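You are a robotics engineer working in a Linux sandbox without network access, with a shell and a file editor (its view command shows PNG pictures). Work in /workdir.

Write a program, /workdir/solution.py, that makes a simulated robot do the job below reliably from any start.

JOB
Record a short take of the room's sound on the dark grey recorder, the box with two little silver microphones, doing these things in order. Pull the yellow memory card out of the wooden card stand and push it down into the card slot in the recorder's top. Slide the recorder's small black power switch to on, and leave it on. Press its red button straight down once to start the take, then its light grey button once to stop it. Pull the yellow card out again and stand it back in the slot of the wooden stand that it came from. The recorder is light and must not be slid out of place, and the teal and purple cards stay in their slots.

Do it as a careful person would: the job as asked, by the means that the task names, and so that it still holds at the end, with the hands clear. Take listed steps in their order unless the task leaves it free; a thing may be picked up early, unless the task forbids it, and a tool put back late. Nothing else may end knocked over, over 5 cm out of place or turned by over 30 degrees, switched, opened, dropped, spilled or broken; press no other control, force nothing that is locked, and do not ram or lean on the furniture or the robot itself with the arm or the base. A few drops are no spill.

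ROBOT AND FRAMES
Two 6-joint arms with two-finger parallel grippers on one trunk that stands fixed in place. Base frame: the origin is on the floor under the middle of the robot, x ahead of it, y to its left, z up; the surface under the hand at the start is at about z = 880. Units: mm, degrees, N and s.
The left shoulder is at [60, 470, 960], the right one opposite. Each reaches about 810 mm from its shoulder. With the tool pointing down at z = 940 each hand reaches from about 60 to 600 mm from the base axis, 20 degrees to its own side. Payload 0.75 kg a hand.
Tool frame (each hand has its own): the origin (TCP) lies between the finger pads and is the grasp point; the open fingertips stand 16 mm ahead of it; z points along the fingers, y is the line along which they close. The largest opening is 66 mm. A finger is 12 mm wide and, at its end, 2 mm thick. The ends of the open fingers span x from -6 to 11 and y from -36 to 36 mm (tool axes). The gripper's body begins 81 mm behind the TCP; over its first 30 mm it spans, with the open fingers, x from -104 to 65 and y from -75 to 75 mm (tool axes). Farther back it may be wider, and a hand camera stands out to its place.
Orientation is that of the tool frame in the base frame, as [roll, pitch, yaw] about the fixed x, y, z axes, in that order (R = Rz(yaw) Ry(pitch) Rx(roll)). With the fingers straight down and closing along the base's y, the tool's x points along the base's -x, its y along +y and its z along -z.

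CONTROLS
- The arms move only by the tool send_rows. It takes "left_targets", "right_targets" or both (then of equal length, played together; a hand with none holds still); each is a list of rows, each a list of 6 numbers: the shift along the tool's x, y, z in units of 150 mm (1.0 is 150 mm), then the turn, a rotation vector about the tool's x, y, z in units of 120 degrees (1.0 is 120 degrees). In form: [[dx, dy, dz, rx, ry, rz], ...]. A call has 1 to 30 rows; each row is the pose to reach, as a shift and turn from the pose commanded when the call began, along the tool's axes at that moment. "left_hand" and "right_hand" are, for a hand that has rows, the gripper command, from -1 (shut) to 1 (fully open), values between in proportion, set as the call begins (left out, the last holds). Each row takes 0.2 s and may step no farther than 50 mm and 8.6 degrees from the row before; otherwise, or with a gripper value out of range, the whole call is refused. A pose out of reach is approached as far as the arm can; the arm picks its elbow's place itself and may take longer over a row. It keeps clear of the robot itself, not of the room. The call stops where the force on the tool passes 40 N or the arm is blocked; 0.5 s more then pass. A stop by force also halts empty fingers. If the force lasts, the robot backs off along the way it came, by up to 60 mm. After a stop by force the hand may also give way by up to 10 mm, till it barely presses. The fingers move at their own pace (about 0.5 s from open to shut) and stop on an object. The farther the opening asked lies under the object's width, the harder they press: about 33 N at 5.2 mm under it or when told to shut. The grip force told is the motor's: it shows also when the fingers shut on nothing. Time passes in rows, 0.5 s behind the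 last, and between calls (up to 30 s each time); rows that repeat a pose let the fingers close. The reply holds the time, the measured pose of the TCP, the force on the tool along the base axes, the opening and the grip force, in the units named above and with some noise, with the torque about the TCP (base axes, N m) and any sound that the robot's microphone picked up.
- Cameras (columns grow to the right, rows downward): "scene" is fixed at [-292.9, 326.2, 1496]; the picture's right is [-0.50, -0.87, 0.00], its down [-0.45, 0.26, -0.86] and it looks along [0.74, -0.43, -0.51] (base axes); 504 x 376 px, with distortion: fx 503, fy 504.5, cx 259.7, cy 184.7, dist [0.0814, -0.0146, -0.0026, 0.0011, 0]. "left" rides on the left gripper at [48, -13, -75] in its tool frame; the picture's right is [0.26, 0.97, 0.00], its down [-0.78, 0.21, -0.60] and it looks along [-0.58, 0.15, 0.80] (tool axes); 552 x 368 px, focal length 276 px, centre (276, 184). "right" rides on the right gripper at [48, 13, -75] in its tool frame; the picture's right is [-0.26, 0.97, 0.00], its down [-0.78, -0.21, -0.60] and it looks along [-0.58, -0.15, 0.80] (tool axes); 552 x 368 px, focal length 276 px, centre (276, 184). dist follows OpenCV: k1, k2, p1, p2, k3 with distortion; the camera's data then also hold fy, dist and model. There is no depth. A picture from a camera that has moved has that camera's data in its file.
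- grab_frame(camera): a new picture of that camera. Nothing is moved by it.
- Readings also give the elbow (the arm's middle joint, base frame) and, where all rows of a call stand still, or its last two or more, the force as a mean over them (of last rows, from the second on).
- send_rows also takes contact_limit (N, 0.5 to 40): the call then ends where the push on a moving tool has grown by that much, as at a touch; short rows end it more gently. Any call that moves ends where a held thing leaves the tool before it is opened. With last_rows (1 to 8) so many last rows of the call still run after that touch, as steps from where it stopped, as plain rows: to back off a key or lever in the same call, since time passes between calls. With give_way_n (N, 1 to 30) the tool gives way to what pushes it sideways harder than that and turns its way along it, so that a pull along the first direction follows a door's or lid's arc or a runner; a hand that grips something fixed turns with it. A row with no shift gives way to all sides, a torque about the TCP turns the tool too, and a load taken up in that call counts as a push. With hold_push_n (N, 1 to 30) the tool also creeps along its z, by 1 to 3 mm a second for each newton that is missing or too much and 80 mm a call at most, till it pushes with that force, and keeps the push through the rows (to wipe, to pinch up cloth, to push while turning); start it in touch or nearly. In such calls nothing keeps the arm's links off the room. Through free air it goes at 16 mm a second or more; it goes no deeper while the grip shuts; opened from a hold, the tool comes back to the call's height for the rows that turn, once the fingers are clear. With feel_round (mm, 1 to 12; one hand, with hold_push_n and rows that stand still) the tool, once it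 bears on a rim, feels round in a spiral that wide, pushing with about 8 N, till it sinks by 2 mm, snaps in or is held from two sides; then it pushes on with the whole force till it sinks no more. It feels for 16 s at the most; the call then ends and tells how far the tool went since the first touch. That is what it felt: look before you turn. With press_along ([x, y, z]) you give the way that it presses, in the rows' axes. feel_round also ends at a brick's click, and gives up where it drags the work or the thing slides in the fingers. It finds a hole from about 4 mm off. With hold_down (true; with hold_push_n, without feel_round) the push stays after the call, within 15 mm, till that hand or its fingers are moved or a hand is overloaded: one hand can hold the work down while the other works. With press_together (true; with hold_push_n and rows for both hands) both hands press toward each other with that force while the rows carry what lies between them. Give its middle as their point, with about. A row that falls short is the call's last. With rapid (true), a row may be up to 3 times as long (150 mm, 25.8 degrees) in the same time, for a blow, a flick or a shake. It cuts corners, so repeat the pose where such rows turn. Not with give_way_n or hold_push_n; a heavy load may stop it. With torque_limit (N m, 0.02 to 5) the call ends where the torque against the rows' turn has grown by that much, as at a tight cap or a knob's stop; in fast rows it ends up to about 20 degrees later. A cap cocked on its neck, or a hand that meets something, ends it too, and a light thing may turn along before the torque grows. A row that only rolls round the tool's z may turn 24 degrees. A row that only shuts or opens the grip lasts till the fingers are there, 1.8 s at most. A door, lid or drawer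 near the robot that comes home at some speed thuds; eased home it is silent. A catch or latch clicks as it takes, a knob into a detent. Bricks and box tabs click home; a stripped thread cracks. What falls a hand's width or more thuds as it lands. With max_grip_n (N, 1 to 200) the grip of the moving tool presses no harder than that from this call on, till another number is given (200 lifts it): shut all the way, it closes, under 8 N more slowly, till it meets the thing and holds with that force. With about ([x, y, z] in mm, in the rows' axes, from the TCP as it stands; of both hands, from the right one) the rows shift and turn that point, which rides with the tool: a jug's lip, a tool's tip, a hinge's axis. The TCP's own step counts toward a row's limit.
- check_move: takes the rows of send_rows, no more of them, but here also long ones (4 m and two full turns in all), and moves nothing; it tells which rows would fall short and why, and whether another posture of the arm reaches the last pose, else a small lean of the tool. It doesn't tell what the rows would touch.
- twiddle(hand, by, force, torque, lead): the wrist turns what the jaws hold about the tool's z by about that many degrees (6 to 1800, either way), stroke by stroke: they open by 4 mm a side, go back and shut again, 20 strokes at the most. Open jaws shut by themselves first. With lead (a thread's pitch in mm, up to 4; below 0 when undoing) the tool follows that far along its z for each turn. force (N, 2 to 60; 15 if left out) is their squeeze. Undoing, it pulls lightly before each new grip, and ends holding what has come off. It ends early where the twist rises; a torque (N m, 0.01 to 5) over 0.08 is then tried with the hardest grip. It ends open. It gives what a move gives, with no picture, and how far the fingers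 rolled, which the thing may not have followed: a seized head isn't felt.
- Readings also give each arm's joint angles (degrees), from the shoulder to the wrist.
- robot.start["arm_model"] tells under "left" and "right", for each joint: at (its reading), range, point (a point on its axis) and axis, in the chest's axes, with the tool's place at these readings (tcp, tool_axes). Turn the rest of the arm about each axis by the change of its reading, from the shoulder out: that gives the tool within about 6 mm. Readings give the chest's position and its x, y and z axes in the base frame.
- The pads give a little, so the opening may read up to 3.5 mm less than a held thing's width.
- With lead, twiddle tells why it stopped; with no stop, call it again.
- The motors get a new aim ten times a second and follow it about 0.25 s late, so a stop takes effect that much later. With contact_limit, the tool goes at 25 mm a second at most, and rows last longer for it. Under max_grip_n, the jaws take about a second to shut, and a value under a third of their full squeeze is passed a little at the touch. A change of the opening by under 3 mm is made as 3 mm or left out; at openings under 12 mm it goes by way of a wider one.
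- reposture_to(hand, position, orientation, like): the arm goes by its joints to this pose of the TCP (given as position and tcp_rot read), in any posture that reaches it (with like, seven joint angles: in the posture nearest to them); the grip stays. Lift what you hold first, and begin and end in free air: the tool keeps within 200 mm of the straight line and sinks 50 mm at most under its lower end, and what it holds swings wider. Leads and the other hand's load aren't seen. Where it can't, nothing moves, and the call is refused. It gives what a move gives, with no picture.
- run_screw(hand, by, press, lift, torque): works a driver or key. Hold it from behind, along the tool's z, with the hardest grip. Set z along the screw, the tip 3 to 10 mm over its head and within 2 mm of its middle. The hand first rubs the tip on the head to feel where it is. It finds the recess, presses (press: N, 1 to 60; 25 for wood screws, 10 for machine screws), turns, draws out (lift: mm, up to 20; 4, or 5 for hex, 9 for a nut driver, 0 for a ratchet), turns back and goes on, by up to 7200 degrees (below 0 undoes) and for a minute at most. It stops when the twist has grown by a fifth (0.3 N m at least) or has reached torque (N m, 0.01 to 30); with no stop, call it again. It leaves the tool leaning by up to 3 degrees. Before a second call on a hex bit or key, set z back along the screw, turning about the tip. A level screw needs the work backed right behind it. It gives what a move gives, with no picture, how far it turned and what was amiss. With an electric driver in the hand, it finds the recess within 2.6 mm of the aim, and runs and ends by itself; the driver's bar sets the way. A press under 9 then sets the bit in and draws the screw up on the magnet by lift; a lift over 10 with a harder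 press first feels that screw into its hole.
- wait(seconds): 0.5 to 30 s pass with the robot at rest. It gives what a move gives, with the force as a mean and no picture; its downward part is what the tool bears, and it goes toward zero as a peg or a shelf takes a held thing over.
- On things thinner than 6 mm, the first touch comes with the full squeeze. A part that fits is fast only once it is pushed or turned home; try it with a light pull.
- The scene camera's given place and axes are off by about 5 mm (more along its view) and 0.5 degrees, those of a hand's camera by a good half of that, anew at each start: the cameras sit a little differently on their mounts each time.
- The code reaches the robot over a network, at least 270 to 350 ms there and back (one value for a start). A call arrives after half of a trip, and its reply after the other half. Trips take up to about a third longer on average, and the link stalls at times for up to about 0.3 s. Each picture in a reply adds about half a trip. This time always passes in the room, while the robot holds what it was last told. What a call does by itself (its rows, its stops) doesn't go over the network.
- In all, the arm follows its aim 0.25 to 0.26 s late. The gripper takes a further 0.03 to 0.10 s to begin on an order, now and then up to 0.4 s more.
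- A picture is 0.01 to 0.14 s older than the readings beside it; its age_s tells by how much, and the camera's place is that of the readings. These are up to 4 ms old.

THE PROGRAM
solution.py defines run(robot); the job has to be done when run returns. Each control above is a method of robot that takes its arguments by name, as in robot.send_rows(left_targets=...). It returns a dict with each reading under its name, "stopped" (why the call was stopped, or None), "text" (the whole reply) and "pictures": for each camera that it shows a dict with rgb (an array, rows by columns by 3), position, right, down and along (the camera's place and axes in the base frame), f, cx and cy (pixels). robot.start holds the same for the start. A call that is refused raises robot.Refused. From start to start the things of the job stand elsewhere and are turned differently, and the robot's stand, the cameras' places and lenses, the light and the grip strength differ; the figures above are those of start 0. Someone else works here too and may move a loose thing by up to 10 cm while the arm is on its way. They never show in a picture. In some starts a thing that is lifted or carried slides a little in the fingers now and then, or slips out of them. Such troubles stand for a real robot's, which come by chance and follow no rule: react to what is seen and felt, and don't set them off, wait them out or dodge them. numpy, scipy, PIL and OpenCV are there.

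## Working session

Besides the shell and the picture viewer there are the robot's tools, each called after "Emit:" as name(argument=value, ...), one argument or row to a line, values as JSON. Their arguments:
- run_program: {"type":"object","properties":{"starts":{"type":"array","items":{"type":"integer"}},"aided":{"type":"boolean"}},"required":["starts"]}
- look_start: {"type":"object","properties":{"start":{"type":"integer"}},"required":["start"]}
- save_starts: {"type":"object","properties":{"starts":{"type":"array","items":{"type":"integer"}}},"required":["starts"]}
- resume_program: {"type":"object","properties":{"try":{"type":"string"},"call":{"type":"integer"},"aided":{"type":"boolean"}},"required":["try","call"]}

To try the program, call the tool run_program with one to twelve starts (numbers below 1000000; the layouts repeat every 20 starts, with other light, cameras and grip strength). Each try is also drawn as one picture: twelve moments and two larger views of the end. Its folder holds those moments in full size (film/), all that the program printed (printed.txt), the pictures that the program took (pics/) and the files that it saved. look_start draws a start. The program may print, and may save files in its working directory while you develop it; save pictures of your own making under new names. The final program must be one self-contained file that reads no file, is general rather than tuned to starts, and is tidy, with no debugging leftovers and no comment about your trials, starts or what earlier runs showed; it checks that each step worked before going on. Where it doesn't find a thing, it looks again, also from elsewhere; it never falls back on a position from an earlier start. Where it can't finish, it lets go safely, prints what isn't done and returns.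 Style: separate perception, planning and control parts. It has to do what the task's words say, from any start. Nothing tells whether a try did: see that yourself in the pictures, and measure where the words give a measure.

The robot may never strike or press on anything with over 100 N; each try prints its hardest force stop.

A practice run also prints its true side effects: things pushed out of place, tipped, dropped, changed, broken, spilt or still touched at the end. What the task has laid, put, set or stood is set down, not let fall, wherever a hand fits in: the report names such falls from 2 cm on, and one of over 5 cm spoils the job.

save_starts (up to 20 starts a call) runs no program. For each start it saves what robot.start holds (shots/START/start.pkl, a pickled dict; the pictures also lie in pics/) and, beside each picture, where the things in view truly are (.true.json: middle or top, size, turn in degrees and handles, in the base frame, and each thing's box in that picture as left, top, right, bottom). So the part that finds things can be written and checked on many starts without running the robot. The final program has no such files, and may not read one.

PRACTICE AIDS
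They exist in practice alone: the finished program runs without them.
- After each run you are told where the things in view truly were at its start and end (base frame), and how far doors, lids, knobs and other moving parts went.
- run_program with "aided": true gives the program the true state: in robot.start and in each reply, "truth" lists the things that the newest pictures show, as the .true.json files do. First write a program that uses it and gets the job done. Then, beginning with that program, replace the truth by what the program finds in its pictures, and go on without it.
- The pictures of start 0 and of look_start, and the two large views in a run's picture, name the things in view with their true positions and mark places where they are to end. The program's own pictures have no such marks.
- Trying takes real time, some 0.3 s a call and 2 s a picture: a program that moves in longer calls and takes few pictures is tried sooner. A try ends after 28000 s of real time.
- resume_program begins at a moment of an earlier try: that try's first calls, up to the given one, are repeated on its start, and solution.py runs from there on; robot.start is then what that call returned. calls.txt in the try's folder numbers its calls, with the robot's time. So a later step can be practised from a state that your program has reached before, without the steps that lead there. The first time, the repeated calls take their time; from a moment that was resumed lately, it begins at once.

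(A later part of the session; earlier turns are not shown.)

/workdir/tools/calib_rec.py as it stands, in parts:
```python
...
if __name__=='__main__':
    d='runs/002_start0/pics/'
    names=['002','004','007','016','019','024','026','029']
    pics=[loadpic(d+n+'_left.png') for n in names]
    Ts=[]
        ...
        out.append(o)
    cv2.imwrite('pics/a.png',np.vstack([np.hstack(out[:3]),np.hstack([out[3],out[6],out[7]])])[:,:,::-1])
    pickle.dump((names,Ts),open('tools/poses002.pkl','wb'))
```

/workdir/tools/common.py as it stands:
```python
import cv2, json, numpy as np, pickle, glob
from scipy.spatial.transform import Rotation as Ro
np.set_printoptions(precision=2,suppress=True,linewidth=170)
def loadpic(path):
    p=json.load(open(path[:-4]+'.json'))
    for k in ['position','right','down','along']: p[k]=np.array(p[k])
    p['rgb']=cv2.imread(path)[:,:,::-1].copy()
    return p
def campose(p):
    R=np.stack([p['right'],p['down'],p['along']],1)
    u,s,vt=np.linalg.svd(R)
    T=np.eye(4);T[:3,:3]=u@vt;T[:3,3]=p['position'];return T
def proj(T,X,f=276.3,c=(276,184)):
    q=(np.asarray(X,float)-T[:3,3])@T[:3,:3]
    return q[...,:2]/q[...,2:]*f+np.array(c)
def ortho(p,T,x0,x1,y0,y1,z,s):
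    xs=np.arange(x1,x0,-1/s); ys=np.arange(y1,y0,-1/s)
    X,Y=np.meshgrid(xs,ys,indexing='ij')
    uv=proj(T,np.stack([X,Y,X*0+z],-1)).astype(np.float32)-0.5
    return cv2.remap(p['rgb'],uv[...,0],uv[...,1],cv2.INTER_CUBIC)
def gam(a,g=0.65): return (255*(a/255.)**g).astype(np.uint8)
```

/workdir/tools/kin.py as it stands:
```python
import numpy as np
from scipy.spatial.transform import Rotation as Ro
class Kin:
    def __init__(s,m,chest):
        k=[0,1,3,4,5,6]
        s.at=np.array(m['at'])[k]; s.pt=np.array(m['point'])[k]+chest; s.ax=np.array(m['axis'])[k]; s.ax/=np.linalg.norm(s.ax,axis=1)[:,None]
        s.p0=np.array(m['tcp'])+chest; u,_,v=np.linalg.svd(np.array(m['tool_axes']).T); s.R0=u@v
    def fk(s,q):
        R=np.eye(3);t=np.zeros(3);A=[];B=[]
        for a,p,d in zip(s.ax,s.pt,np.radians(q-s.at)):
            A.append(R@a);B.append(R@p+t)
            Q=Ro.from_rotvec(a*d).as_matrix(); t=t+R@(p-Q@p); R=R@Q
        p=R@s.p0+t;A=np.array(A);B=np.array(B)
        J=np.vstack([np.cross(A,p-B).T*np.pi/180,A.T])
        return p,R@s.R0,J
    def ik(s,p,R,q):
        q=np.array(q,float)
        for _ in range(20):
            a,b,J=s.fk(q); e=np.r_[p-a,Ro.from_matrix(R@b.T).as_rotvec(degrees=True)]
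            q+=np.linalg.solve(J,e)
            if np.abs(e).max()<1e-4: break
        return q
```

```bash
cd /workdir; python3 - <<'E'
import sys; sys.path.insert(0,'tools')
from common import *
def ray(p,uv):
    K=np.array([[p['f'],0,p['cx']],[0,p.get('fy',p['f']),p['cy']],[0,0,1]])
    n=cv2.undistortPoints(np.array([[uv]],float),K,np.array(p.get('dist',[0]*5),float))[0,0]
    d=n[0]*p['right']+n[1]*p['down']+p['along'];return p['position'],d/np.linalg.norm(d)
S={i:pickle.load(open(f'shots/{i}/start.pkl','rb')) for i in range(20)}
off={};card={}
for i in range(20):
    for c in ['scene','right','left']:
        for t in json.load(open(f'shots/{i}/pics/000_{c}.true.json'))['things']:
            if t['name']=='main fader': off[i]=np.array(t['centre'])-[319,-550,939]
            if t['name']=='lid': off[i]=np.array(t['centre'])-[430,-694,1058]
            if t['name']=="card stand's left slot": card[i]=np.array(t['top'])
print({i:(off[i][:2].tolist(),(card[i]-off[i])[:2].tolist()) for i in off})
def tri(obs):
    A=np.zeros((3,3));b=np.zeros(3);L=[]
    for i,uv in obs.items():
        if i not in off: continue
        o,d=ray(S[i]['pictures']['scene'],(uv[0]%504,uv[1]%376));o=o-off[i];M=np.eye(3)-np.outer(d,d);A+=M;b+=M@o;L.append((M,o))
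    x=np.linalg.solve(A,b);return x,[round(np.linalg.norm(M@(x-o))) for M,o in L]
print('cap',tri({0:(322,122),2:(1310,122),7:(1755,645),13:(737,125),17:(792,503),16:(300,484),10:(1470,902)}))
print('boom elbow low',tri({0:(276,107),2:(1293,148),3:(1770,160),6:(1322,527),8:(375,905),10:(1424,887),17:(826,522),7:(1720,555),16:(294,508)}))
print('boom elbow top',tri({3:(1613,55),6:(1103,382),17:(624,603),13:(810,283),11:(1664,755)}))
print('boom foot',tri({3:(1608,238),6:(1124,590),10:(1181,945),19:(1594,580),1:(790,80),7:(1850,560)}))
print('lamp head',tri({0:(312,36),2:(1272,29),6:(1352,449),13:(631,98),17:(712,440),7:(1912,665)}))
print('lamp base',tri({0:(242,187),2:(1230,160),4:(134,475),13:(680,218),7:(1875,725)}))
a=cv2.imread('runs/004_start0/film.png');print(a.shape)
import os;print(os.listdir('runs/004_start0/film'))
E
```

```text
{0: ([0.0, 0.0], [424.0, 95.0]), 1: ([0.0, -50.0], [443.0, 95.0]), 2: ([-50.0, -50.0], [326.0, 95.0]), 3: ([-50.0, -50.0], [485.0, 95.0]), 4: ([50.0, -50.0], [426.0, 95.0]), 5: ([50.0, -50.0], [309.0, 95.0]), 6: ([0.0, -50.0], [370.0, 161.0]), 7: ([50.0, -50.0], [493.0, 95.0]), 8: ([0.0, -50.0], [436.0, 95.0]), 9: ([0.0, -50.0], [370.0, 165.0]), 10: ([-50.0, -50.0], [370.0, 160.0]), 11: ([-50.0, -50.0], [550.0, 95.0]), 12: ([50.0, -50.0], [402.0, 95.0]), 13: ([-50.0, -50.0], [512.0, 95.0]), 14: ([0.0, 0.0], [370.0, 159.0]), 16: ([50.0, -50.0], [434.0, 95.0]), 17: ([0.0, -50.0], [526.0, 95.0]), 19: ([-50.0, -50.0], [331.0, 95.0])}
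cap (array([ 365.51, -167.77, 1138.65]), [9, 13, 3, 12, 3, 3, 6])
boom elbow low (array([ 299.26,  -30.54, 1216.45]), [9, 10, 11, 11, 14, 4, 8, 2, 2])
boom elbow top (array([ 503.97,  330.22, 1503.1 ]), [12, 9, 9, 6, 8])
boom foot (array([615.18, 432.23, 896.52]), [20, 16, 20, 1, 24, 11])
lamp head (array([ 575.43, -284.1 , 1218.56]), [11, 13, 6, 10, 10, 10])
lamp base (array([ 587.95, -122.55,  894.  ]), [9, 9, 3, 12, 6])
(1000, 1280, 3)
['11_215s.png', '08_135s.png', '02_32s.png', '09_160s.png', '05_81s.png', '01_17s.png', '03_49s.png', '04_65s.png', '00_0s.png', '06_97s.png', '07_115s.png', '10_189s.png']
```

View /workdir/runs/002_start0/film.png

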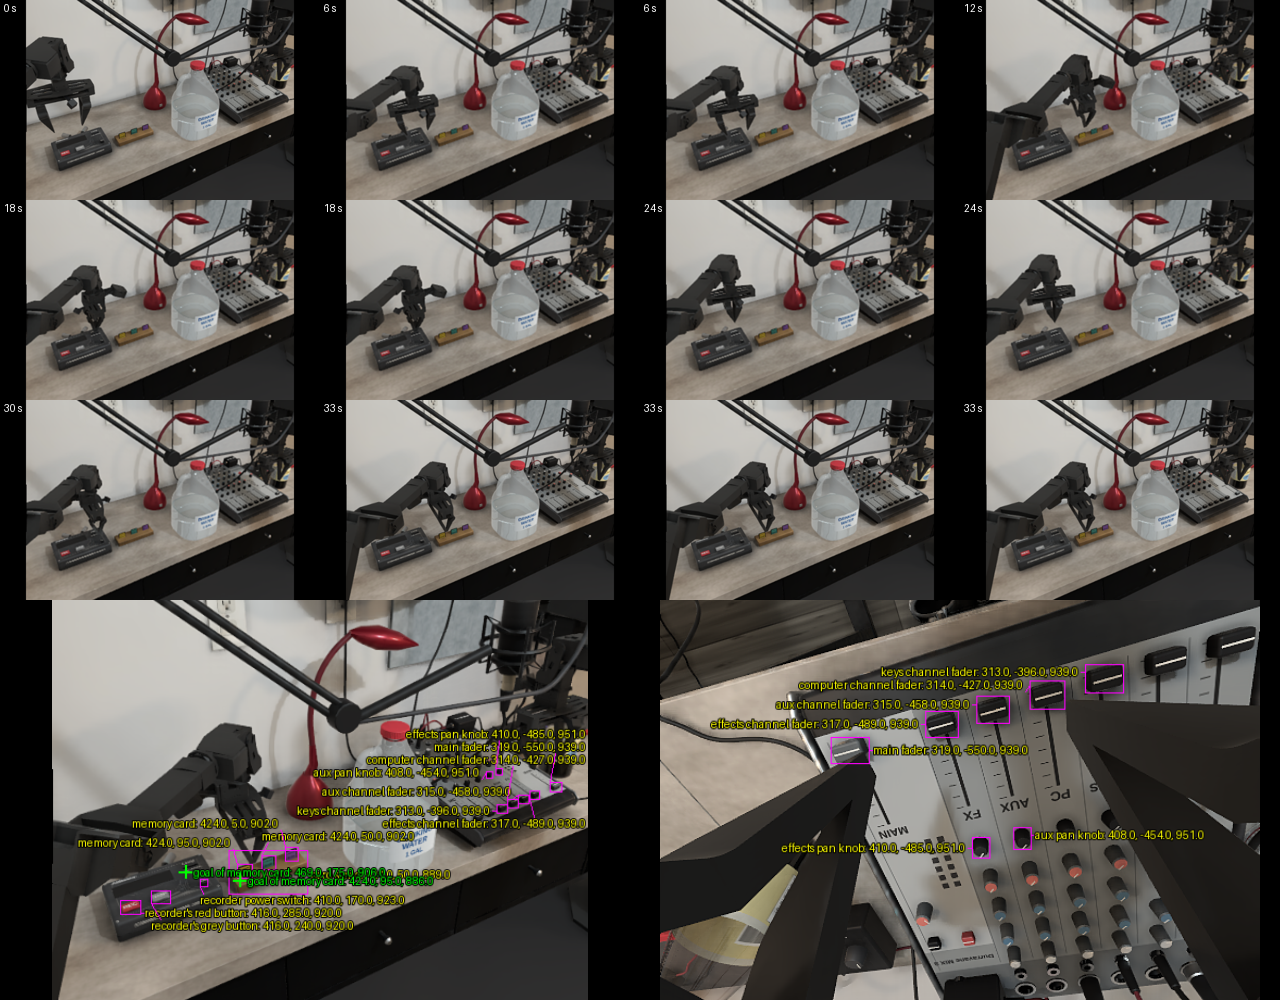

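```bash
cd /workdir
python3 - <<'E'
import sys; sys.path.insert(0,'tools')
from common import *
d='runs/002_start0/pics/'
out=[]
for n in ['009','019','021']:
    a=cv2.imread(d+n+'_left.png')
    a=cv2.resize(gam(a,0.5),None,fx=2,fy=2,interpolation=cv2.INTER_CUBIC)
    for x in range(0,552,50): cv2.putText(a,str(x),(x*2,12),0,0.4,(0,255,255));cv2.line(a,(x*2,0),(x*2,20),(0,255,255))
    for y in range(50,368,50): cv2.putText(a,str(y),(0,y*2),0,0.4,(0,255,255));cv2.line(a,(0,y*2),(30,y*2),(0,255,255))
    out.append(a)
p=pickle.load(open('shots/4/start.pkl','rb'))['pictures']['left']['rgb'][:,:,::-1]
out.append(cv2.resize(gam(p,0.5),None,fx=2,fy=2,interpolation=cv2.INTER_CUBIC))
cv2.imwrite('pics/a.png',np.vstack([np.hstack(out[:2]),np.hstack(out[2:])]))
E
```

```text
(no output)
```

View /workdir/pics/a.png

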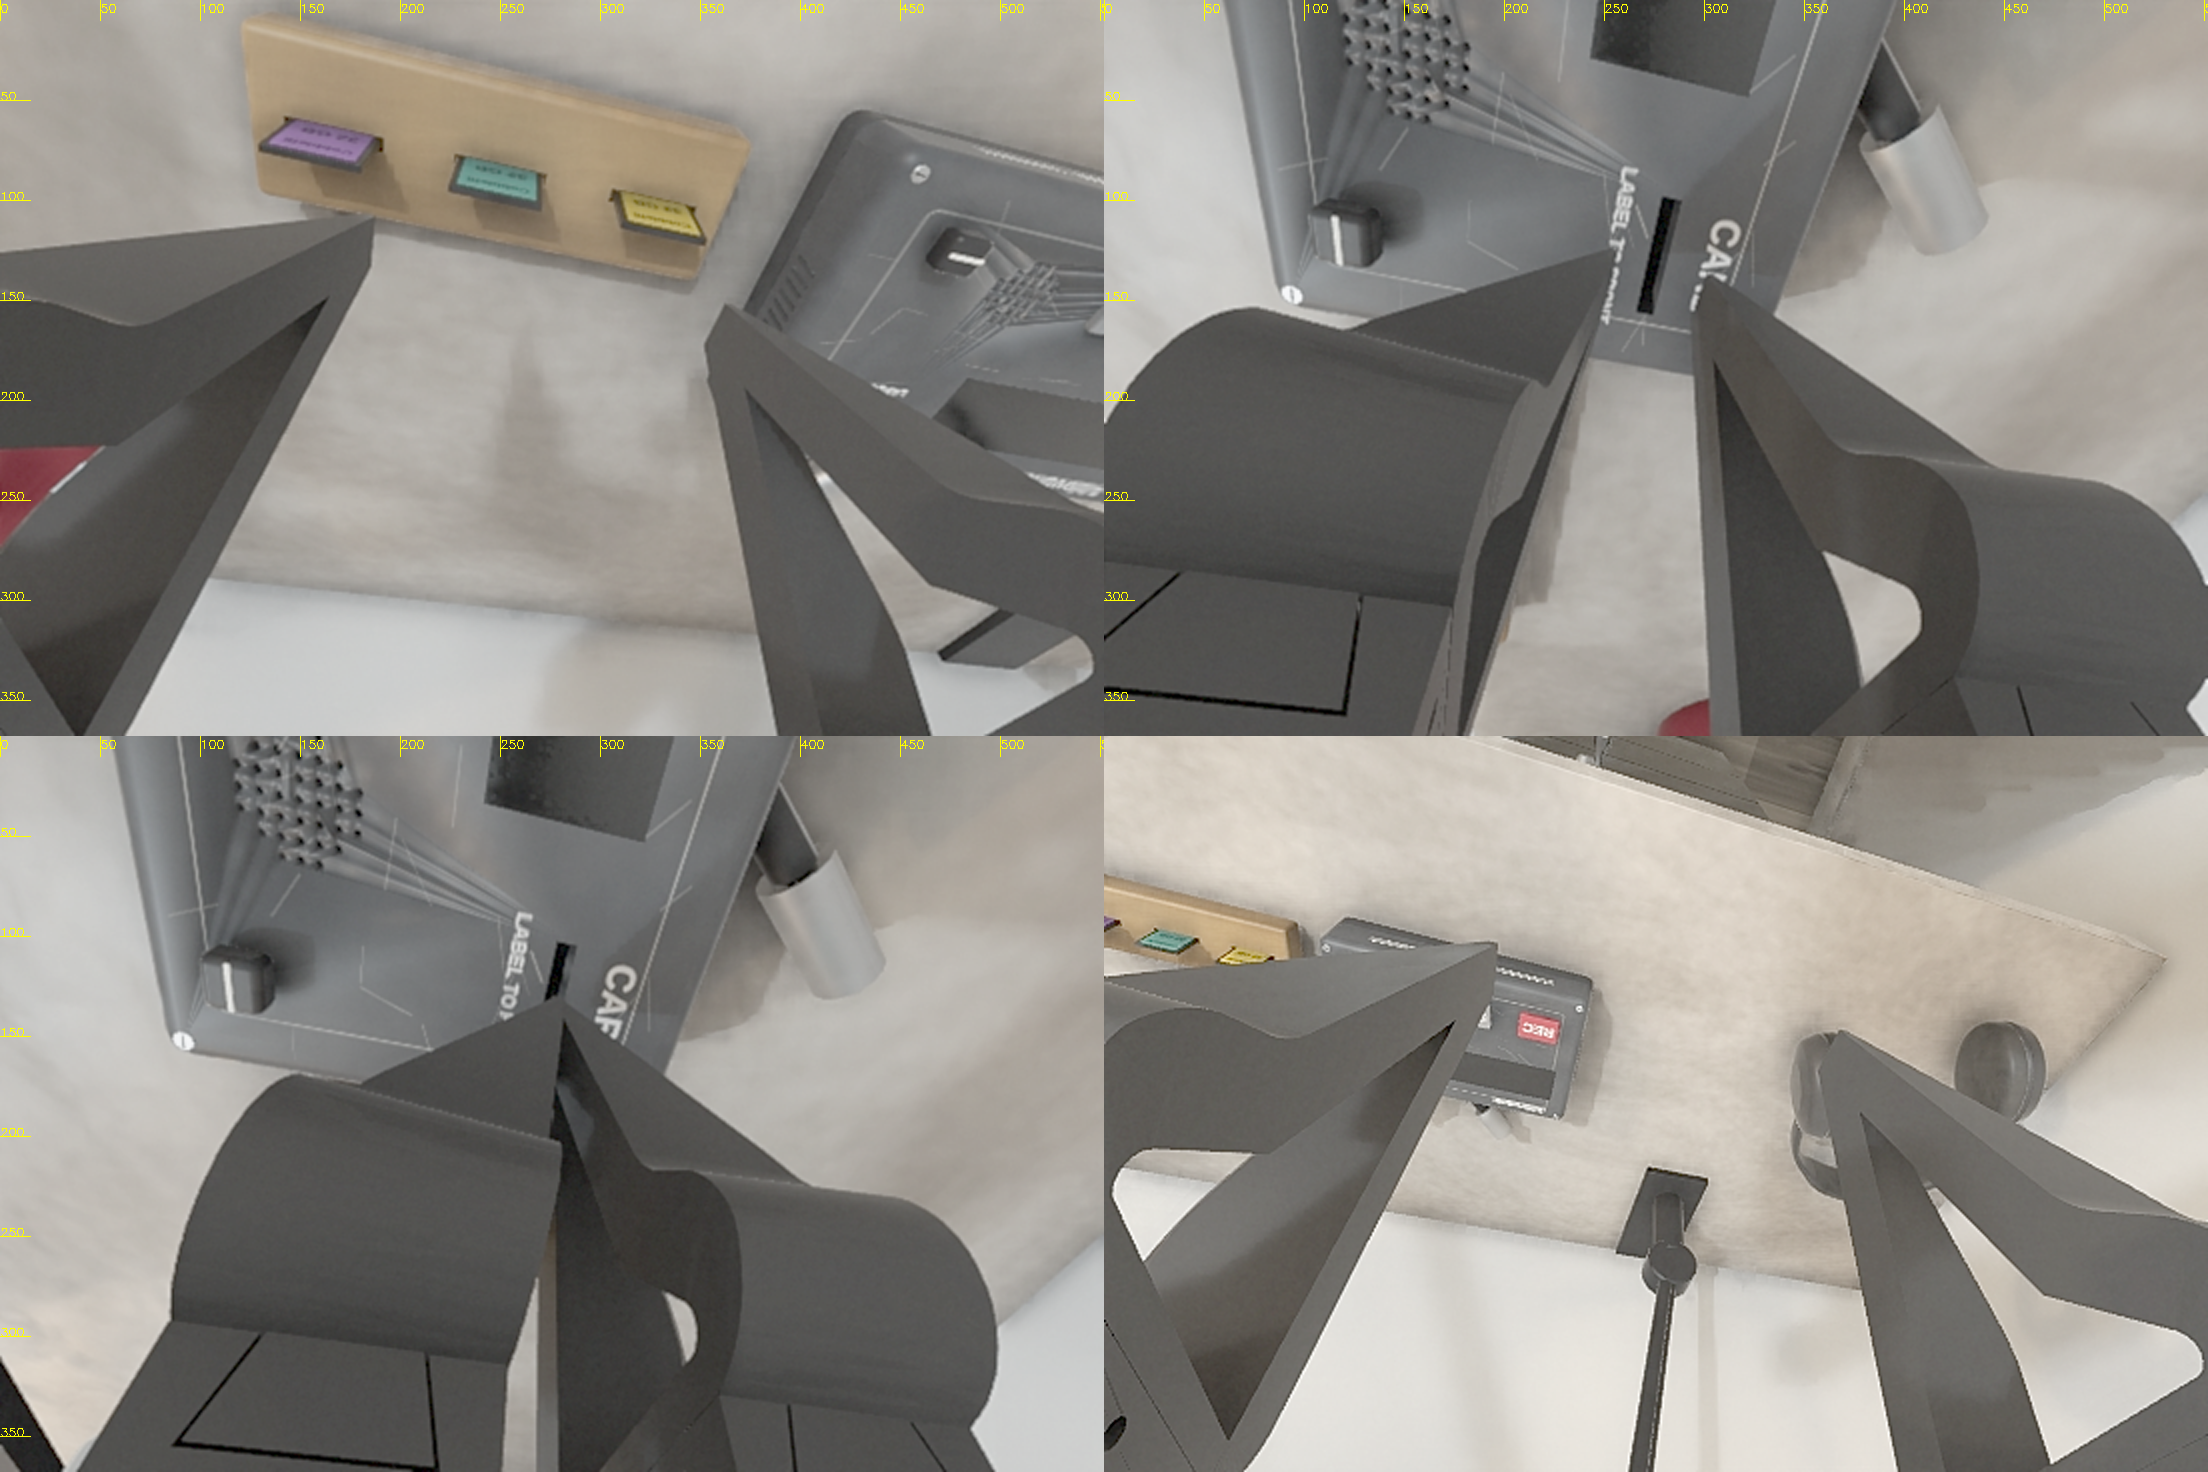

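```bash
cd /workdir; cat > tools/calib_fing.py <<'E'
import sys; sys.path.insert(0,'tools')
from common import *
from scipy.optimize import least_squares
from scipy.ndimage import map_coordinates, gaussian_filter1d
r=np.array([0.256,0.967,0]);r/=np.linalg.norm(r);a=np.array([-0.577,0.153,0.802]);a-=r*(a@r);a/=np.linalg.norm(a)
C0=np.eye(4);C0[:3,:3]=np.stack([r,np.cross(a,r),a],1);C0[:3,3]=[48.4,-12.8,-75.4]
def cam(v):
    T=C0.copy();T[:3,3]+=v[:3];T[:3,:3]=Ro.from_rotvec(v[3:],degrees=True).as_matrix()@T[:3,:3];return T
def lines(g,w):
    zt,xf,sf,xn,tn,sx,sy,yf=g
    L=[]
    for s in (-1,1):
        y=lambda t:s*(w/2+t)
        L+=[([xn,y(tn),zt],[xn+45*sx,y(tn+45*sy),zt-45]),([xf,y(0),zt],[xn,y(0),zt]),([xf,y(0),zt],[xf-45*sf,y(yf),zt-45])]
    return np.array(L,float)
def dist(T,l,uv):
    a,b=proj(T,l);t=(b-a)/np.linalg.norm(b-a);return (uv-a)@np.array([t[1],-t[0]])
man=[[(0,126),(186,108)],[(186,108),(185,132)],[(185,132),(57,368)],[(362,152),(515,245)],[(362,152),(352,172)],[(352,172),(388,368)]]
g0=np.array([16,-5,0.15,5,1,0.2,0.3,0])
f=lambda x:np.r_[np.concatenate([dist(cam(np.r_[x[8:],0,0,0]),l,np.array(m,float)) for l,m in zip(lines(x[:8],66),man)]),x[8:]*0.1,(x[0]-16),x[7]*3]
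x=least_squares(f,np.r_[g0,0,0,0]).x;print(x);g=x[:8]
def measure(rgb,T,L,rng,use):
    G=rgb.astype(np.float32).mean(2);out=[]
    for k,l in enumerate(L):
        if k not in use: out.append(np.zeros((0,2)));continue
        fr=np.linspace(.2,.8,5) if k%3==1 else np.linspace(0.05,0.8,20)
        uv=proj(T,l[0]+(l[1]-l[0])*fr[:,None]);t=uv[-1]-uv[0];t/=np.linalg.norm(t);n=np.array([t[1],-t[0]])
        inside=proj(T,(L[k//3*3][1]+L[k//3*3+2][1])/2)
        if (inside-uv[0])@n>0:n=-n
        s=np.arange(-rng-3,rng+3.01,.25);q=uv[:,None,None]+n*s[None,:,None,None]+t*np.arange(-2,3)[None,None,:,None]-.5
        pr=map_coordinates(G,[q[...,1],q[...,0]],order=1,mode='nearest').mean(2)
        d=gaussian_filter1d(pr,2.5,axis=1,order=1)[:,12:-12]*4;ss=s[12:-12];i=d.argmax(1);ok=(i>0)&(i<len(ss)-1);i=np.clip(i,1,len(ss)-2);j=np.arange(len(i))
        a,b,c=d[j,i-1],d[j,i],d[j,i+1];off=ss[i]+.125*(a-c)/(a-2*b+c-1e-9);m=uv+n*off[:,None]
        ok&=(b>8)&(m[:,0]>4)&(m[:,0]<548)&(m[:,1]<364)&(pr[j,i+2]<60)
        out.append(m[ok])
    return out
if __name__=='__main__':
    obs=[(i,pickle.load(open(f'shots/{i}/start.pkl','rb'))['pictures']['left']['rgb'],66,range(6)) for i in range(20)]
    d='runs/002_start0/pics/'
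    obs+=[(0,loadpic(d+'012_left.png')['rgb'],66,range(6)),(0,loadpic(d+'019_left.png')['rgb'],16.7,[0,2,3,5])]
    V=np.zeros((20,6))
    for i,rgb,w,use in obs[:20]:
        for rng in [25,12,6,3]:
            M=measure(rgb,cam(V[i]),lines(g,w),rng,use)
            V[i,:3]=least_squares(lambda v:np.r_[np.concatenate([dist(cam(np.r_[v,0,0,0]),l,m) for l,m in zip(lines(g,w),M)]),v*.05],V[i,:3],loss='cauchy',f_scale=rng/6).x
    for rng in [5,3,2]:
        M=[measure(rgb,cam(V[i]),lines(g,w),rng,use) for i,rgb,w,use in obs]
        def f(x):
            W=x[8:].reshape(20,6)
            return np.r_[np.concatenate([dist(cam(W[i]),l,m) for (i,rgb,w,use),mm in zip(obs,M) for l,m in zip(lines(x[:8],w),mm)]),(W*[.1,.1,.1,.7,.7,.7]).ravel(),(x[0]-16)*3]
        r=least_squares(f,np.r_[g,V.ravel()],loss='soft_l1',f_scale=.3,max_nfev=25);g=r.x[:8];V=r.x[8:].reshape(20,6)
        np.set_printoptions(precision=3);print(g,np.median(abs(r.fun)))
    np.set_printoptions(precision=2);print(V,V.mean(0),V.std(0))
    for (i,rgb,w,use),mm in list(zip(obs,M))[-4:]: print(i,w,[(len(m),round(float(np.mean(dist(cam(V[i]),l,m))),2)) for l,m in zip(lines(g,w),mm) if len(m)])
    pickle.dump((g,V),open('tools/fing.pkl','wb'))
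E
python3 tools/calib_fing.py
```

```text
[16.   -4.09  0.22  5.91 -0.48  0.06  0.87  1.81 -0.    1.3  -0.15]
[15.92  -1.927  0.35   7.701  2.705  0.214  0.402  4.278] 0.07288053476722407
[15.996 -1.841  0.367  7.969  2.252  0.207  0.424  4.706] 0.06798231875326545
[15.996 -1.864  0.363  7.928  2.272  0.207  0.423  4.603] 0.06607020183073996
[[  2.36   0.05  -0.83   0.07   0.07  -0.22]
 [  0.97   0.74   4.29  -0.27   0.42  -0.3 ]
 [ -2.55  -1.82   2.53  -0.15  -0.15   0.04]
 [ -5.89  -2.02   7.72  -0.46  -0.09  -0.58]
 [  1.47  -2.5   -3.99   0.04  -0.06  -0.22]
 [ -2.1    1.37   5.65  -0.27  -0.11  -0.07]
 [ -3.3   -0.05   5.05  -0.13   0.07  -0.16]
 [  0.49   1.1  -10.29  -0.34   0.22   0.61]
 [  2.07  -0.84   1.    -0.27  -0.01   0.09]
 [ -4.04   0.33   4.05  -0.03  -0.2   -0.16]
 [  2.94   0.47  -3.83  -0.15   0.14  -0.23]
 [  4.    -0.11  -0.18  -0.11   0.16  -0.35]
 [  2.96  -1.51  -4.42  -0.13  -0.02  -0.45]
 [ -3.09  -0.59   0.48  -0.12   0.38   0.2 ]
 [  2.51   2.67   0.6   -0.07  -0.22  -0.32]
 [  1.89  -1.18  -7.48   0.07  -0.02   0.05]
 [  8.35   4.58  -4.81  -0.08  -0.07  -0.54]
 [ -2.08  -0.87  -2.01  -0.31  -0.21  -0.13]
 [ -3.98   1.45   2.65  -0.22  -0.16  -0.31]
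 [ -2.73   0.33   6.21  -0.2    0.26   0.09]] [ 0.01  0.08  0.12 -0.16  0.02 -0.15] [3.44 1.63 4.72 0.14 0.19 0.27]
18 66 [(5, -0.03), (5, 0.06), (14, 0.03), (11, 0.01), (5, -0.03), (20, -0.01)]
19 66 [(7, -0.03), (5, 0.14), (20, 0.03), (9, 0.17), (2, -0.16), (20, -0.02)]
0 66 [(20, -0.04), (5, 0.15), (20, 0.01), (20, -0.02), (5, 0.14), (20, 0.05)]
0 16.7 [(17, 0.03), (16, -1.0), (14, -0.22), (14, 0.0)]
```

```bash
cd /workdir
mkdir -p src; cat > /tmp/head.py <<'E'
import numpy as np, pickle
from scipy.spatial.transform import Rotation as Ro
E
cat /tmp/head.py tools/kin.py > solution.py; cat >> solution.py <<'E'
def pose(r):
    return np.array(r['left_position']), Ro.from_euler('xyz',r['left_tcp_rot'],degrees=True).as_matrix()
def down(yaw,):
    return Ro.from_euler('xyz',[180,0,180+yaw],degrees=True).as_matrix()
class Arm:
    def __init__(s,robot):
        s.robot=robot;r=robot.start;s.K=Kin(r['arm_model']['left'],np.array(r['chest position']));s.read(r);s.aim=s.K.ik(s.p,s.R,s.q);s.log=[]
    def read(s,r):
        s.p,s.R=pose(r);s.q=np.array(r['left_joint angles'])[[0,1,3,4,5,6]]
    def send(s,Q,tag='',**kw):
        p0,R0,_=s.K.fk(s.aim);rows=[]
        for q in Q:
            p,R,_=s.K.fk(q);rows.append(list(R0.T@(p-p0)/150)+list(Ro.from_matrix(R0.T@R).as_rotvec(degrees=True)/120))
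        s.read(s.robot.send_rows(left_targets=rows,**kw));s.aim=np.array(Q[-1]);s.log.append((tag,s.aim.copy(),s.q.copy(),s.p.copy(),s.R.copy(),s.tip()))
    def tip(s): return s.p+s.R@[0,0,30]
    def J(s):
        p,R,J=s.K.fk(s.q);J=J.copy();J[:3]+=np.cross(J[3:].T*np.pi/180,R@[0,0,30]).T;return J
    def go(s,p,R):
        q=s.K.ik(np.array(p,float),R,s.aim);n=int(np.abs(q-s.aim).max()/3.5)+1
        s.send([s.aim+(q-s.aim)*k/n for k in range(1,n+1)])
def run(robot):
    A=Arm(robot);T={t['name']:t for t in robot.start['truth']}
    rec=np.array(T["recorder's card slot"]['top']);rng=np.random.default_rng(0)
    A.go([rec[0]-40,rec[1]+20,1060],down(0));A.go([rec[0]-20,rec[1],1020],down(-90))
    q0=A.aim.copy();D=np.array([.6,2.5,1.5,1,-1.5,1]);es=[]
    for sg in (1,-1,1,-1):
        A.send([A.aim+(q0+sg*D-A.aim)*k/5 for k in range(1,6)]);es.append(A.aim-A.q)
    es=np.array(es);print('centre',np.round(es.mean(0),2),'half',np.round((es[0]+es[2]-es[1]-es[3])/4,2),np.round(es[:,1],2))
    c=es.mean(0)[1]
    a=A.aim.copy();a[1]=A.q[1]+c;A.send([a]);base=A.tip()
    for mode in range(4):
        kick=mode%2;act=[0,2,4] if mode<2 else [2,3,4]
        H=np.array([.1,0,.3,.05,.1,0]);last=np.zeros(6);E=[]
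        for trial in range(6):
            tgt=base+rng.uniform(-2,2,3);row=[]
            for it in range(4):
                dq=np.zeros(6);dq[act]=np.linalg.solve(A.J()[:3,act],tgt-A.tip())
                big=np.abs(dq)*np.linalg.norm(A.J()[:3],axis=0)>np.array([.25,1,.8,.2,.2,1]);sg=np.where(big,np.sign(dq),last)
                a=A.aim+dq*big+(sg-last)*H;last=sg
                A.send([a-np.eye(6)[1]*.5,a] if kick else [a],tag=('fine',mode,trial,it,tgt));row.append(A.tip()-tgt)
            E.append(row)
        E=np.array(E);print('mode',mode,'xy rms',np.round(np.sqrt((E[...,:2]**2).sum(2).mean(0)),2),'z',np.round(np.sqrt((E[...,2]**2).mean(0)),2))
    for mode in range(2):
      for rep in range(2):
        for sg in (-1,1):
            t0=A.tip();out=[]
            for k in range(4):
                act=[1,3,4] if mode==0 else [2,3,4]
                dq=np.zeros(6);dq[act]=np.linalg.solve(A.J()[:3,act],[0,0,4*sg]);a=A.aim+dq
                if mode==0: a[1]=A.q[1]+dq[1]+c+np.sign(dq[1])*1.2
                else: a[1]=A.q[1]+c
                A.send([a-np.eye(6)[1]*.5*(mode==1),a]);out.append(np.round(A.tip()-t0,1).tolist())
            print('descend',mode,sg,out)
    pickle.dump(A.log,open('log.pkl','wb'))
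E
```

```text
(no output)
```

Emit:
run_program(
  starts=[2,7],
  aided=true,
)

```text
start 2: the program ran to its end; ended at 175 s after 135 calls; force stops 0; side effects: none; picture: runs/005_start2/film.png
truly, at the start (base frame, mm): memory card middle [276.0, 45.0, 902.0], turned -90.0 degrees; recorder's card slot top [321.0, 125.0, 906.0], turned -90.0 degrees; recorder power switch middle [262.0, 120.0, 923.0], slid to 0.0 (shut 0.0, open 12.0); recorder's red button middle [268.0, 235.0, 920.0], slid to -0.0 (shut 0.0, open 2.0); recorder's grey button middle [268.0, 190.0, 920.0], slid to -0.0 (shut 0.0, open 2.0); card stand's left slot top [276.0, 45.0, 886.0], turned -90.0 degrees; lid middle [380.0, -744.0, 1058.0], turned -68.0 degrees; guitar lead middle [520.0, -459.0, 1152.0]; phones knob middle [416.0, -596.0, 960.0], turned to 60.0 degrees (shut 0.0, open 270.0); effects send knob middle [390.0, -534.0, 957.0], turned to 135.0 degrees (shut 0.0, open 270.0); effects bass knob middle [421.0, -532.0, 961.0], turned to 135.0 degrees (shut 0.0, open 270.0); phantom power switch middle [454.0, -566.0, 964.0], slid to -0.0 (shut 0.0, open 12.0); mixer power switch middle [456.0, -598.0, 964.0], slid to -0.0 (shut 0.0, open 12.0); effects treble knob middle [452.0, -531.0, 966.0], turned to 135.0 degrees (shut 0.0, open 270.0); effects pan knob middle [360.0, -535.0, 951.0], turned to 135.0 degrees (shut 0.0, open 270.0); aux send knob middle [389.0, -503.0, 957.0], turned to 135.0 degrees (shut 0.0, open 270.0)
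truly, at the end (base frame, mm): memory card middle [276.0, 45.0, 902.0], turned -90.0 degrees; recorder's card slot top [321.0, 125.0, 906.0], turned -90.0 degrees; recorder power switch middle [262.0, 120.0, 923.0], slid to 0.0 (shut 0.0, open 12.0); recorder's red button middle [268.0, 235.0, 920.0], slid to -0.0 (shut 0.0, open 2.0); recorder's grey button middle [268.0, 190.0, 920.0], slid to -0.0 (shut 0.0, open 2.0); card stand's left slot top [276.0, 45.0, 886.0], turned -90.0 degrees; desk recorder middle [320.0, 180.0, 899.0], turned -90.0 degrees; lid middle [380.0, -744.0, 1058.0], turned -68.0 degrees; memory card middle [276.0, 0.0, 902.0], turned -90.0 degrees; guitar lead middle [520.0, -459.0, 1152.0]; card stand middle [276.0, 0.0, 889.0], turned -90.0 degrees; phones knob middle [416.0, -596.0, 960.0], turned to 60.0 degrees (shut 0.0, open 270.0); effects send knob middle [390.0, -534.0, 957.0], turned to 135.0 degrees (shut 0.0, open 270.0); effects bass knob middle [421.0, -532.0, 961.0], turned to 135.0 degrees (shut 0.0, open 270.0); phantom power switch middle [454.0, -566.0, 964.0], slid to -0.0 (shut 0.0, open 12.0); mixer power switch middle [456.0, -598.0, 964.0], slid to -0.0 (shut 0.0, open 12.0)
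truly, parts that move: recorder power switch slides from 0 (shut) to 12 (open) mm: 0 at the start, 0 to 0 on the way, 0 at the end; recorder's red button slides from 0 (shut) to 2 (open) mm: -0 at the start, -0 to -0 on the way, -0 at the end; recorder's grey button slides from 0 (shut) to 2 (open) mm: -0 at the start, -0 to -0 on the way, -0 at the end; phones knob turns from 0 (shut) to 270 (open) degrees: 60 at the start, 60 to 60 on the way, 60 at the end; effects send knob turns from 0 (shut) to 270 (open) degrees: 135 at the start, 135 to 135 on the way, 135 at the end; effects bass knob turns from 0 (shut) to 270 (open) degrees: 135 at the start, 135 to 135 on the way, 135 at the end; phantom power switch slides from 0 (shut) to 12 (open) mm: -0 at the start, -0 to -0 on the way, -0 at the end; mixer power switch slides from 0 (shut) to 12 (open) mm: -0 at the start, -0 to -0 on the way, -0 at the end
centre [-0.32 -0.92  0.08  0.55 -0.21 -0.3 ] half [ 0.23  1.07  0.38  0.08 -0.1   0.12] [ 0.  -2.   0.3 -2. ]
mode 0 xy rms [1.07 1.14 0.4  0.39] z [1.28 0.93 0.77 0.44]
mode 1 xy rms [1.12 1.18 1.13 0.74] z [1.31 1.77 0.84 0.55]
mode 2 xy rms [1.26 1.09 0.94 1.01] z [2.21 1.21 1.52 0.93]
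mode 3 xy rms [1.35 1.   0.62 1.03] z [0.74 1.18 0.62 0.64]
descend 0 -1 [[0.0, -0.4, -6.2], [0.3, -0.8, -12.3], [0.1, -0.3, -18.5], [0.0, -0.7, -23.6]]
descend 0 1 [[-0.3, 0.9, 4.2], [-0.4, 0.8, 9.9], [-0.4, 1.1, 13.5], [0.3, 0.0, 19.4]]
descend 0 -1 [[-0.0, -0.4, -5.3], [-0.2, -0.4, -10.6], [-0.1, -0.8, -15.7], [-0.4, 0.1, -20.8]]
descend 0 1 [[-0.0, 0.4, 4.5], [0.2, 0.7, 8.6], [-0.1, 1.3, 14.4], [-0.0, 1.4, 19.5]]
descend 1 -1 [[1.1, -1.7, -2.2], [0.9, -1.0, -6.8], [0.2, -1.1, -9.7], [0.2, -1.5, -12.4]]
descend 1 1 [[-1.3, 1.5, -0.2], [-1.9, 2.6, 2.1], [-1.9, 2.5, 5.4], [-1.2, 1.8, 10.7]]
descend 1 -1 [[1.3, -1.7, -0.0], [0.9, -1.1, -4.4], [1.7, -2.6, -5.7], [1.9, -1.7, -12.0]]
descend 1 1 [[-0.7, 2.1, 2.0], [-1.9, 0.4, 6.6], [-2.5, 1.0, 10.2], [-3.1, 1.7, 12.3]]

start 7: the program crashed; ended at 0 s after 1 calls; force stops 0; side effects: none; picture: runs/005_start7/film.png
truly, at the start (base frame, mm): memory card middle [543.0, 45.0, 902.0], turned -90.0 degrees; recorder's card slot top [588.0, 125.0, 906.0], turned -90.0 degrees; recorder power switch middle [529.0, 120.0, 923.0], slid to 0.0 (shut 0.0, open 12.0); recorder's red button middle [535.0, 235.0, 920.0], slid to -0.0 (shut 0.0, open 2.0); recorder's grey button middle [535.0, 190.0, 920.0], slid to -0.0 (shut 0.0, open 2.0); card stand's left slot top [543.0, 45.0, 886.0], turned -90.0 degrees; effects channel fader middle [367.0, -539.0, 939.0], slid to -0.0 (shut 0.0, open 56.0); aux channel fader middle [365.0, -508.0, 939.0], slid to -0.0 (shut 0.0, open 56.0); main fader middle [369.0, -600.0, 939.0], slid to -0.0 (shut 0.0, open 56.0); computer channel fader middle [364.0, -477.0, 939.0], slid to -0.0 (shut 0.0, open 56.0); keys channel fader middle [363.0, -446.0, 939.0],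 slid to -0.0 (shut 0.0, open 56.0); headphones middle [490.0, 520.0, 917.0], turned -70.0 degrees; guitar channel fader middle [361.0, -415.0, 939.0], slid to -0.0 (shut 0.0, open 56.0); effects pan knob middle [460.0, -535.0, 951.0], turned to 135.0 degrees (shut 0.0, open 270.0); aux pan knob middle [458.0, -504.0, 951.0], turned to 135.0 degrees (shut 0.0, open 270.0); computer pan knob middle [457.0, -473.0, 951.0], turned to 135.0 degrees (shut 0.0, open 270.0)
truly, at the end (base frame, mm): memory card middle [543.0, 45.0, 902.0], turned -90.0 degrees; recorder's card slot top [588.0, 125.0, 906.0], turned -90.0 degrees; recorder power switch middle [529.0, 120.0, 923.0], slid to 0.0 (shut 0.0, open 12.0); recorder's red button middle [535.0, 235.0, 920.0], slid to -0.0 (shut 0.0, open 2.0); recorder's grey button middle [535.0, 190.0, 920.0], slid to -0.0 (shut 0.0, open 2.0); card stand's left slot top [543.0, 45.0, 886.0], turned -90.0 degrees; effects channel fader middle [367.0, -539.0, 939.0], slid to -0.0 (shut 0.0, open 56.0); aux channel fader middle [365.0, -508.0, 939.0], slid to -0.0 (shut 0.0, open 56.0); main fader middle [369.0, -600.0, 939.0], slid to -0.0 (shut 0.0, open 56.0); computer channel fader middle [364.0, -477.0, 939.0], slid to -0.0 (shut 0.0, open 56.0); keys channel fader middle [363.0, -446.0, 939.0], slid to -0.0 (shut 0.0, open 56.0); headphones middle [490.0, 520.0, 917.0], turned -70.0 degrees; guitar channel fader middle [361.0, -415.0, 939.0], slid to -0.0 (shut 0.0, open 56.0); effects pan knob middle [460.0, -535.0, 951.0], turned to 135.0 degrees (shut 0.0, open 270.0); aux pan knob middle [458.0, -504.0, 951.0], turned to 135.0 degrees (shut 0.0, open 270.0); computer pan knob middle [457.0, -473.0, 951.0], turned to 135.0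 degrees (shut 0.0, open 270.0)
truly, parts that move: recorder power switch slides from 0 (shut) to 12 (open) mm: 0 at the start, 0 to 0 on the way, 0 at the end; recorder's red button slides from 0 (shut) to 2 (open) mm: -0 at the start, -0 to -0 on the way, -0 at the end; recorder's grey button slides from 0 (shut) to 2 (open) mm: -0 at the start, -0 to -0 on the way, -0 at the end; effects channel fader slides from 0 (shut) to 56 (open) mm: -0 at the start, -0 to -0 on the way, -0 at the end; aux channel fader slides from 0 (shut) to 56 (open) mm: -0 at the start, -0 to -0 on the way, -0 at the end; main fader slides from 0 (shut) to 56 (open) mm: -0 at the start, -0 to -0 on the way, -0 at the end; computer channel fader slides from 0 (shut) to 56 (open) mm: -0 at the start, -0 to -0 on the way, -0 at the end; keys channel fader slides from 0 (shut) to 56 (open) mm: -0 at the start, -0 to -0 on the way, -0 at the end
Traceback (most recent call last):
  File "solution.py", line 48, in run
    A.go([rec[0]-40,rec[1]+20,1060],down(0));A.go([rec[0]-20,rec[1],1020],down(-90))
    ~~~~^^^^^^^^^^^^^^^^^^^^^^^^^^^^^^^^^^^^
  File "solution.py", line 44, in go
    s.send([s.aim+(q-s.aim)*k/n for k in range(1,n+1)])
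    ~~~~~~^^^^^^^^^^^^^^^^^^^^^^^^^^^^^^^^^^^^^^^^^^^^^
  File "solution.py", line 38, in send
    s.read(s.robot.send_rows(left_targets=rows,**kw));s.aim=np.array(Q[-1]);s.log.append((tag,s.aim.copy(),s.q.copy(),s.p.copy(),s.R.copy(),s.tip()))
           ~~~~~~~~~~~~~~~~~^^^^^^^^^^^^^^^^^^^^^^^^
Refused: the rows must be a list of 1 to 30 entries
```

```bash
cd /workdir; python3 - <<'E'
import sys; sys.path.insert(0,'tools')
from common import *
L=pickle.load(open('runs/005_start2/log.pkl','rb'))
for a,b in zip(L,L[1:]):
    t=b[0]
    if t and t[1] in (0,2) and t[2]<5:
        print(t[1:4],'dcmd',(b[1]-a[1])[:5],'dq',(b[2]-a[2])[:5],'e',(b[1]-b[2])[:5],'err',np.round(b[5]-t[4],1))
E
```

```text
(0, 0, 0) dcmd [ 0.    0.    0.65  0.   -0.74] dq [ 0.   0.  -0.1 -0.1  0.1] e [-0.24 -0.72  0.4   0.57 -0.65] err [-0.4  1.1  1.9]
(0, 0, 1) dcmd [ 0.14  0.    0.37  0.   -0.68] dq [ 0.1  0.   0.6 -0.1 -1.1] e [-0.21 -0.72  0.18  0.67 -0.23] err [ 0.6 -0.6 -0.9]
(0, 0, 2) dcmd [ 0.    0.   -0.77  0.    0.59] dq [0.  0.  0.  0.  0.3] e [-0.21 -0.72 -0.59  0.67  0.06] err [-0.3  0.3 -0.7]
(0, 0, 3) dcmd [ 0.    0.   -0.13  0.    0.  ] dq [ 0.   0.  -0.1  0.1  0. ] e [-0.21 -0.72 -0.62  0.57  0.06] err [-0.4 -0.4 -0.1]
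(0, 1, 0) dcmd [ 0.    0.   -0.69  0.    1.55] dq [ 0.   0.  -0.8  0.   1.4] e [-0.21 -0.72 -0.5   0.57  0.21] err [ 0.6 -0.7  1. ]
(0, 1, 1) dcmd [0.  0.  0.8 0.  0. ] dq [0.1 0.  0.  0.  0.1] e [-0.31 -0.72  0.3   0.57  0.11] err [ 0.1 -0.2  0.5]
(0, 1, 2) dcmd [0. 0. 0. 0. 0.] dq [0.  0.  0.1 0.  0. ] e [-0.31 -0.72  0.2   0.57  0.11] err [0.1 0.1 0. ]
(0, 1, 3) dcmd [0. 0. 0. 0. 0.] dq [0.  0.  0.1 0.  0. ] e [-0.31 -0.72  0.1   0.57  0.11] err [ 0.   0.2 -0.2]
(0, 2, 0) dcmd [-0.42  0.    0.25  0.   -0.9 ] dq [-0.5  0.   0.1  0.1 -0.5] e [-0.23 -0.72  0.25  0.47 -0.29] err [0.5 0.8 0.9]
(0, 2, 1) dcmd [ 0.32  0.    0.18  0.   -0.28] dq [ 0.2  0.   0.1 -0.1 -0.3] e [-0.1  -0.72  0.33  0.57 -0.27] err [ 0.2 -0.1  0.2]
(0, 2, 2) dcmd [0. 0. 0. 0. 0.] dq [0. 0. 0. 0. 0.] e [-0.1  -0.72  0.33  0.57 -0.27] err [ 0.1 -0.1  0. ]
(0, 2, 3) dcmd [0. 0. 0. 0. 0.] dq [0.1 0.  0.1 0.  0. ] e [-0.2  -0.72  0.23  0.57 -0.27] err [ 0.1 -0.  -0.1]
(0, 3, 0) dcmd [-0.36  0.    0.4   0.   -0.52] dq [-0.1  0.   0.   0.  -0.2] e [-0.47 -0.72  0.63  0.57 -0.59] err [-0.5 -0.6  1.7]
(0, 3, 1) dcmd [-0.11  0.    0.32  0.   -0.3 ] dq [-0.1  0.   0.4  0.  -0.4] e [-0.47 -0.72  0.55  0.57 -0.49] err [ 0.3 -0.6 -0.1]
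(0, 3, 2) dcmd [0.   0.   0.   0.   0.38] dq [-0.1  0.   0.3  0.  -0.1] e [-0.37 -0.72  0.25  0.57 -0.01] err [-0.1  0.6 -1.5]
(0, 3, 3) dcmd [ 0.24  0.   -0.89  0.    0.17] dq [ 0.   0.  -0.2  0.1  0.2] e [-0.13 -0.72 -0.44  0.47 -0.05] err [-0.1  0.3 -0.6]
(0, 4, 0) dcmd [ 0.29  0.   -0.67  0.    0.  ] dq [ 0.4  0.  -0.5 -0.1  0. ] e [-0.24 -0.72 -0.61  0.57 -0.05] err [-0.4  0.7 -0.9]
(0, 4, 1) dcmd [ 0.    0.   -0.17  0.    0.  ] dq [ 0.   0.  -0.4  0.   0. ] e [-0.24 -0.72 -0.38  0.57 -0.05] err [ 0.5 -0.9  1.5]
(0, 4, 2) dcmd [0.   0.   0.88 0.   0.  ] dq [0.  0.  0.  0.  0.1] e [-0.24 -0.72  0.5   0.57 -0.15] err [-0.2 -0.6  0.9]
(0, 4, 3) dcmd [-0.27  0.    0.17  0.   -0.3 ] dq [ 0.   0.   0.1  0.  -0.1] e [-0.51 -0.72  0.57  0.57 -0.34] err [-0.4 -0.5  0.7]
(2, 0, 0) dcmd [ 0.    0.   -0.96  0.    1.12] dq [0.  0.  0.  0.  0.6] e [-0.41 -0.52 -0.84  0.57  0.55] err [-0.7  1.4 -3.7]
(2, 0, 1) dcmd [ 0.    0.   -0.71  0.11  0.37] dq [ 0.   0.  -0.8  0.   0.8] e [-0.41 -0.52 -0.76  0.69  0.12] err [-0.5  1.1  0.7]
(2, 0, 2) dcmd [ 0.    0.    0.73  0.06 -0.63] dq [ 0.   0.  -0.1  0.1 -0.1] e [-0.41 -0.52  0.07  0.64 -0.41] err [-0.2  0.5  0.9]
(2, 0, 3) dcmd [ 0.    0.    0.16  0.   -0.3 ] dq [ 0.   0.   0.1  0.  -0.2] e [-0.41 -0.52  0.13  0.64 -0.51] err [0.2 0.1 0.8]
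(2, 1, 0) dcmd [ 0.    0.    0.61  0.33 -0.81] dq [ 0.   0.   0.2  0.2 -0.9] e [-0.41 -0.52  0.54  0.78 -0.42] err [ 1.7 -1.2  2.4]
(2, 1, 1) dcmd [0.   0.   0.45 0.18 0.  ] dq [ 0.   0.   0.6  0.2 -0.2] e [-0.41 -0.52  0.39  0.76 -0.22] err [-0.3 -0.3 -1. ]
(2, 1, 2) dcmd [ 0.    0.   -0.79 -0.22  0.42] dq [0.  0.  0.1 0.  0.1] e [-0.41 -0.52 -0.5   0.54  0.1 ] err [-0.3  0.1 -1.4]
(2, 1, 3) dcmd [ 0.    0.   -0.26 -0.05  0.21] dq [ 0.   0.  -0.2  0.   0. ] e [-0.41 -0.52 -0.56  0.49  0.31] err [-0.1 -0.2 -0.6]
(2, 2, 0) dcmd [ 0.    0.   -0.16 -0.11 -0.34] dq [ 0.   0.  -0.4 -0.2  0.1] e [-0.41 -0.52 -0.32  0.58 -0.13] err [0.3 0.  1.1]
(2, 2, 1) dcmd [ 0.    0.    0.82  0.16 -0.19] dq [-0.1  0.   0.   0.2 -0.1] e [-0.31 -0.52  0.49  0.54 -0.22] err [ 0.5 -0.7  1.4]
(2, 2, 2) dcmd [ 0.    0.    0.27  0.   -0.07] dq [0.  0.  0.1 0.  0. ] e [-0.31 -0.52  0.66  0.54 -0.29] err [ 0.1 -0.4  0.5]
(2, 2, 3) dcmd [0. 0. 0. 0. 0.] dq [0. 0. 0. 0. 0.] e [-0.31 -0.52  0.66  0.54 -0.29] err [ 0.  -0.2  0.3]
(2, 3, 0) dcmd [ 0.   0.   0.  -0.3 -0.1] dq [0.  0.  0.1 0.  0. ] e [-0.31 -0.52  0.56  0.23 -0.4 ] err [-1.2  0.3 -0.8]
(2, 3, 1) dcmd [ 0.    0.   -0.75 -0.2  -0.09] dq [ 0.   0.   0.  -0.5  0. ] e [-0.31 -0.52 -0.18  0.53 -0.48] err [ 0.6  1.9 -0.8]
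(2, 3, 2) dcmd [ 0.    0.   -0.16  0.5  -0.13] dq [ 0.   0.  -0.4  0.1  0. ] e [-0.31 -0.52  0.06  0.94 -0.61] err [ 1.1 -0.2  1.5]
(2, 3, 3) dcmd [ 0.    0.    0.88  0.19 -0.09] dq [ 0.   0.   0.5  0.5 -0.5] e [-0.31 -0.52  0.44  0.63 -0.2 ] err [-0.7 -0.5 -1.9]
(2, 4, 0) dcmd [ 0.    0.   -1.11  0.09  1.69] dq [0.1 0.  0.  0.  1. ] e [-0.41 -0.52 -0.66  0.72  0.49] err [ 0.  -0.2 -2.1]
(2, 4, 1) dcmd [ 0.    0.   -0.39  0.    0.46] dq [ 0.   0.  -0.2  0.   0.4] e [-0.41 -0.52 -0.85  0.72  0.55] err [-0.5  0.2 -1.2]
(2, 4, 2) dcmd [ 0.    0.   -0.22 -0.16  0.12] dq [ 0.   0.  -0.7  0.   0.5] e [-0.41 -0.52 -0.37  0.56  0.17] err [ 0.1 -0.4  2.4]
(2, 4, 3) dcmd [ 0.    0.    1.07  0.   -0.58] dq [ 0.   0.   0.5  0.  -0.4] e [-0.41 -0.52  0.19  0.56 -0.01] err [-0.2 -0.1  0.1]
```

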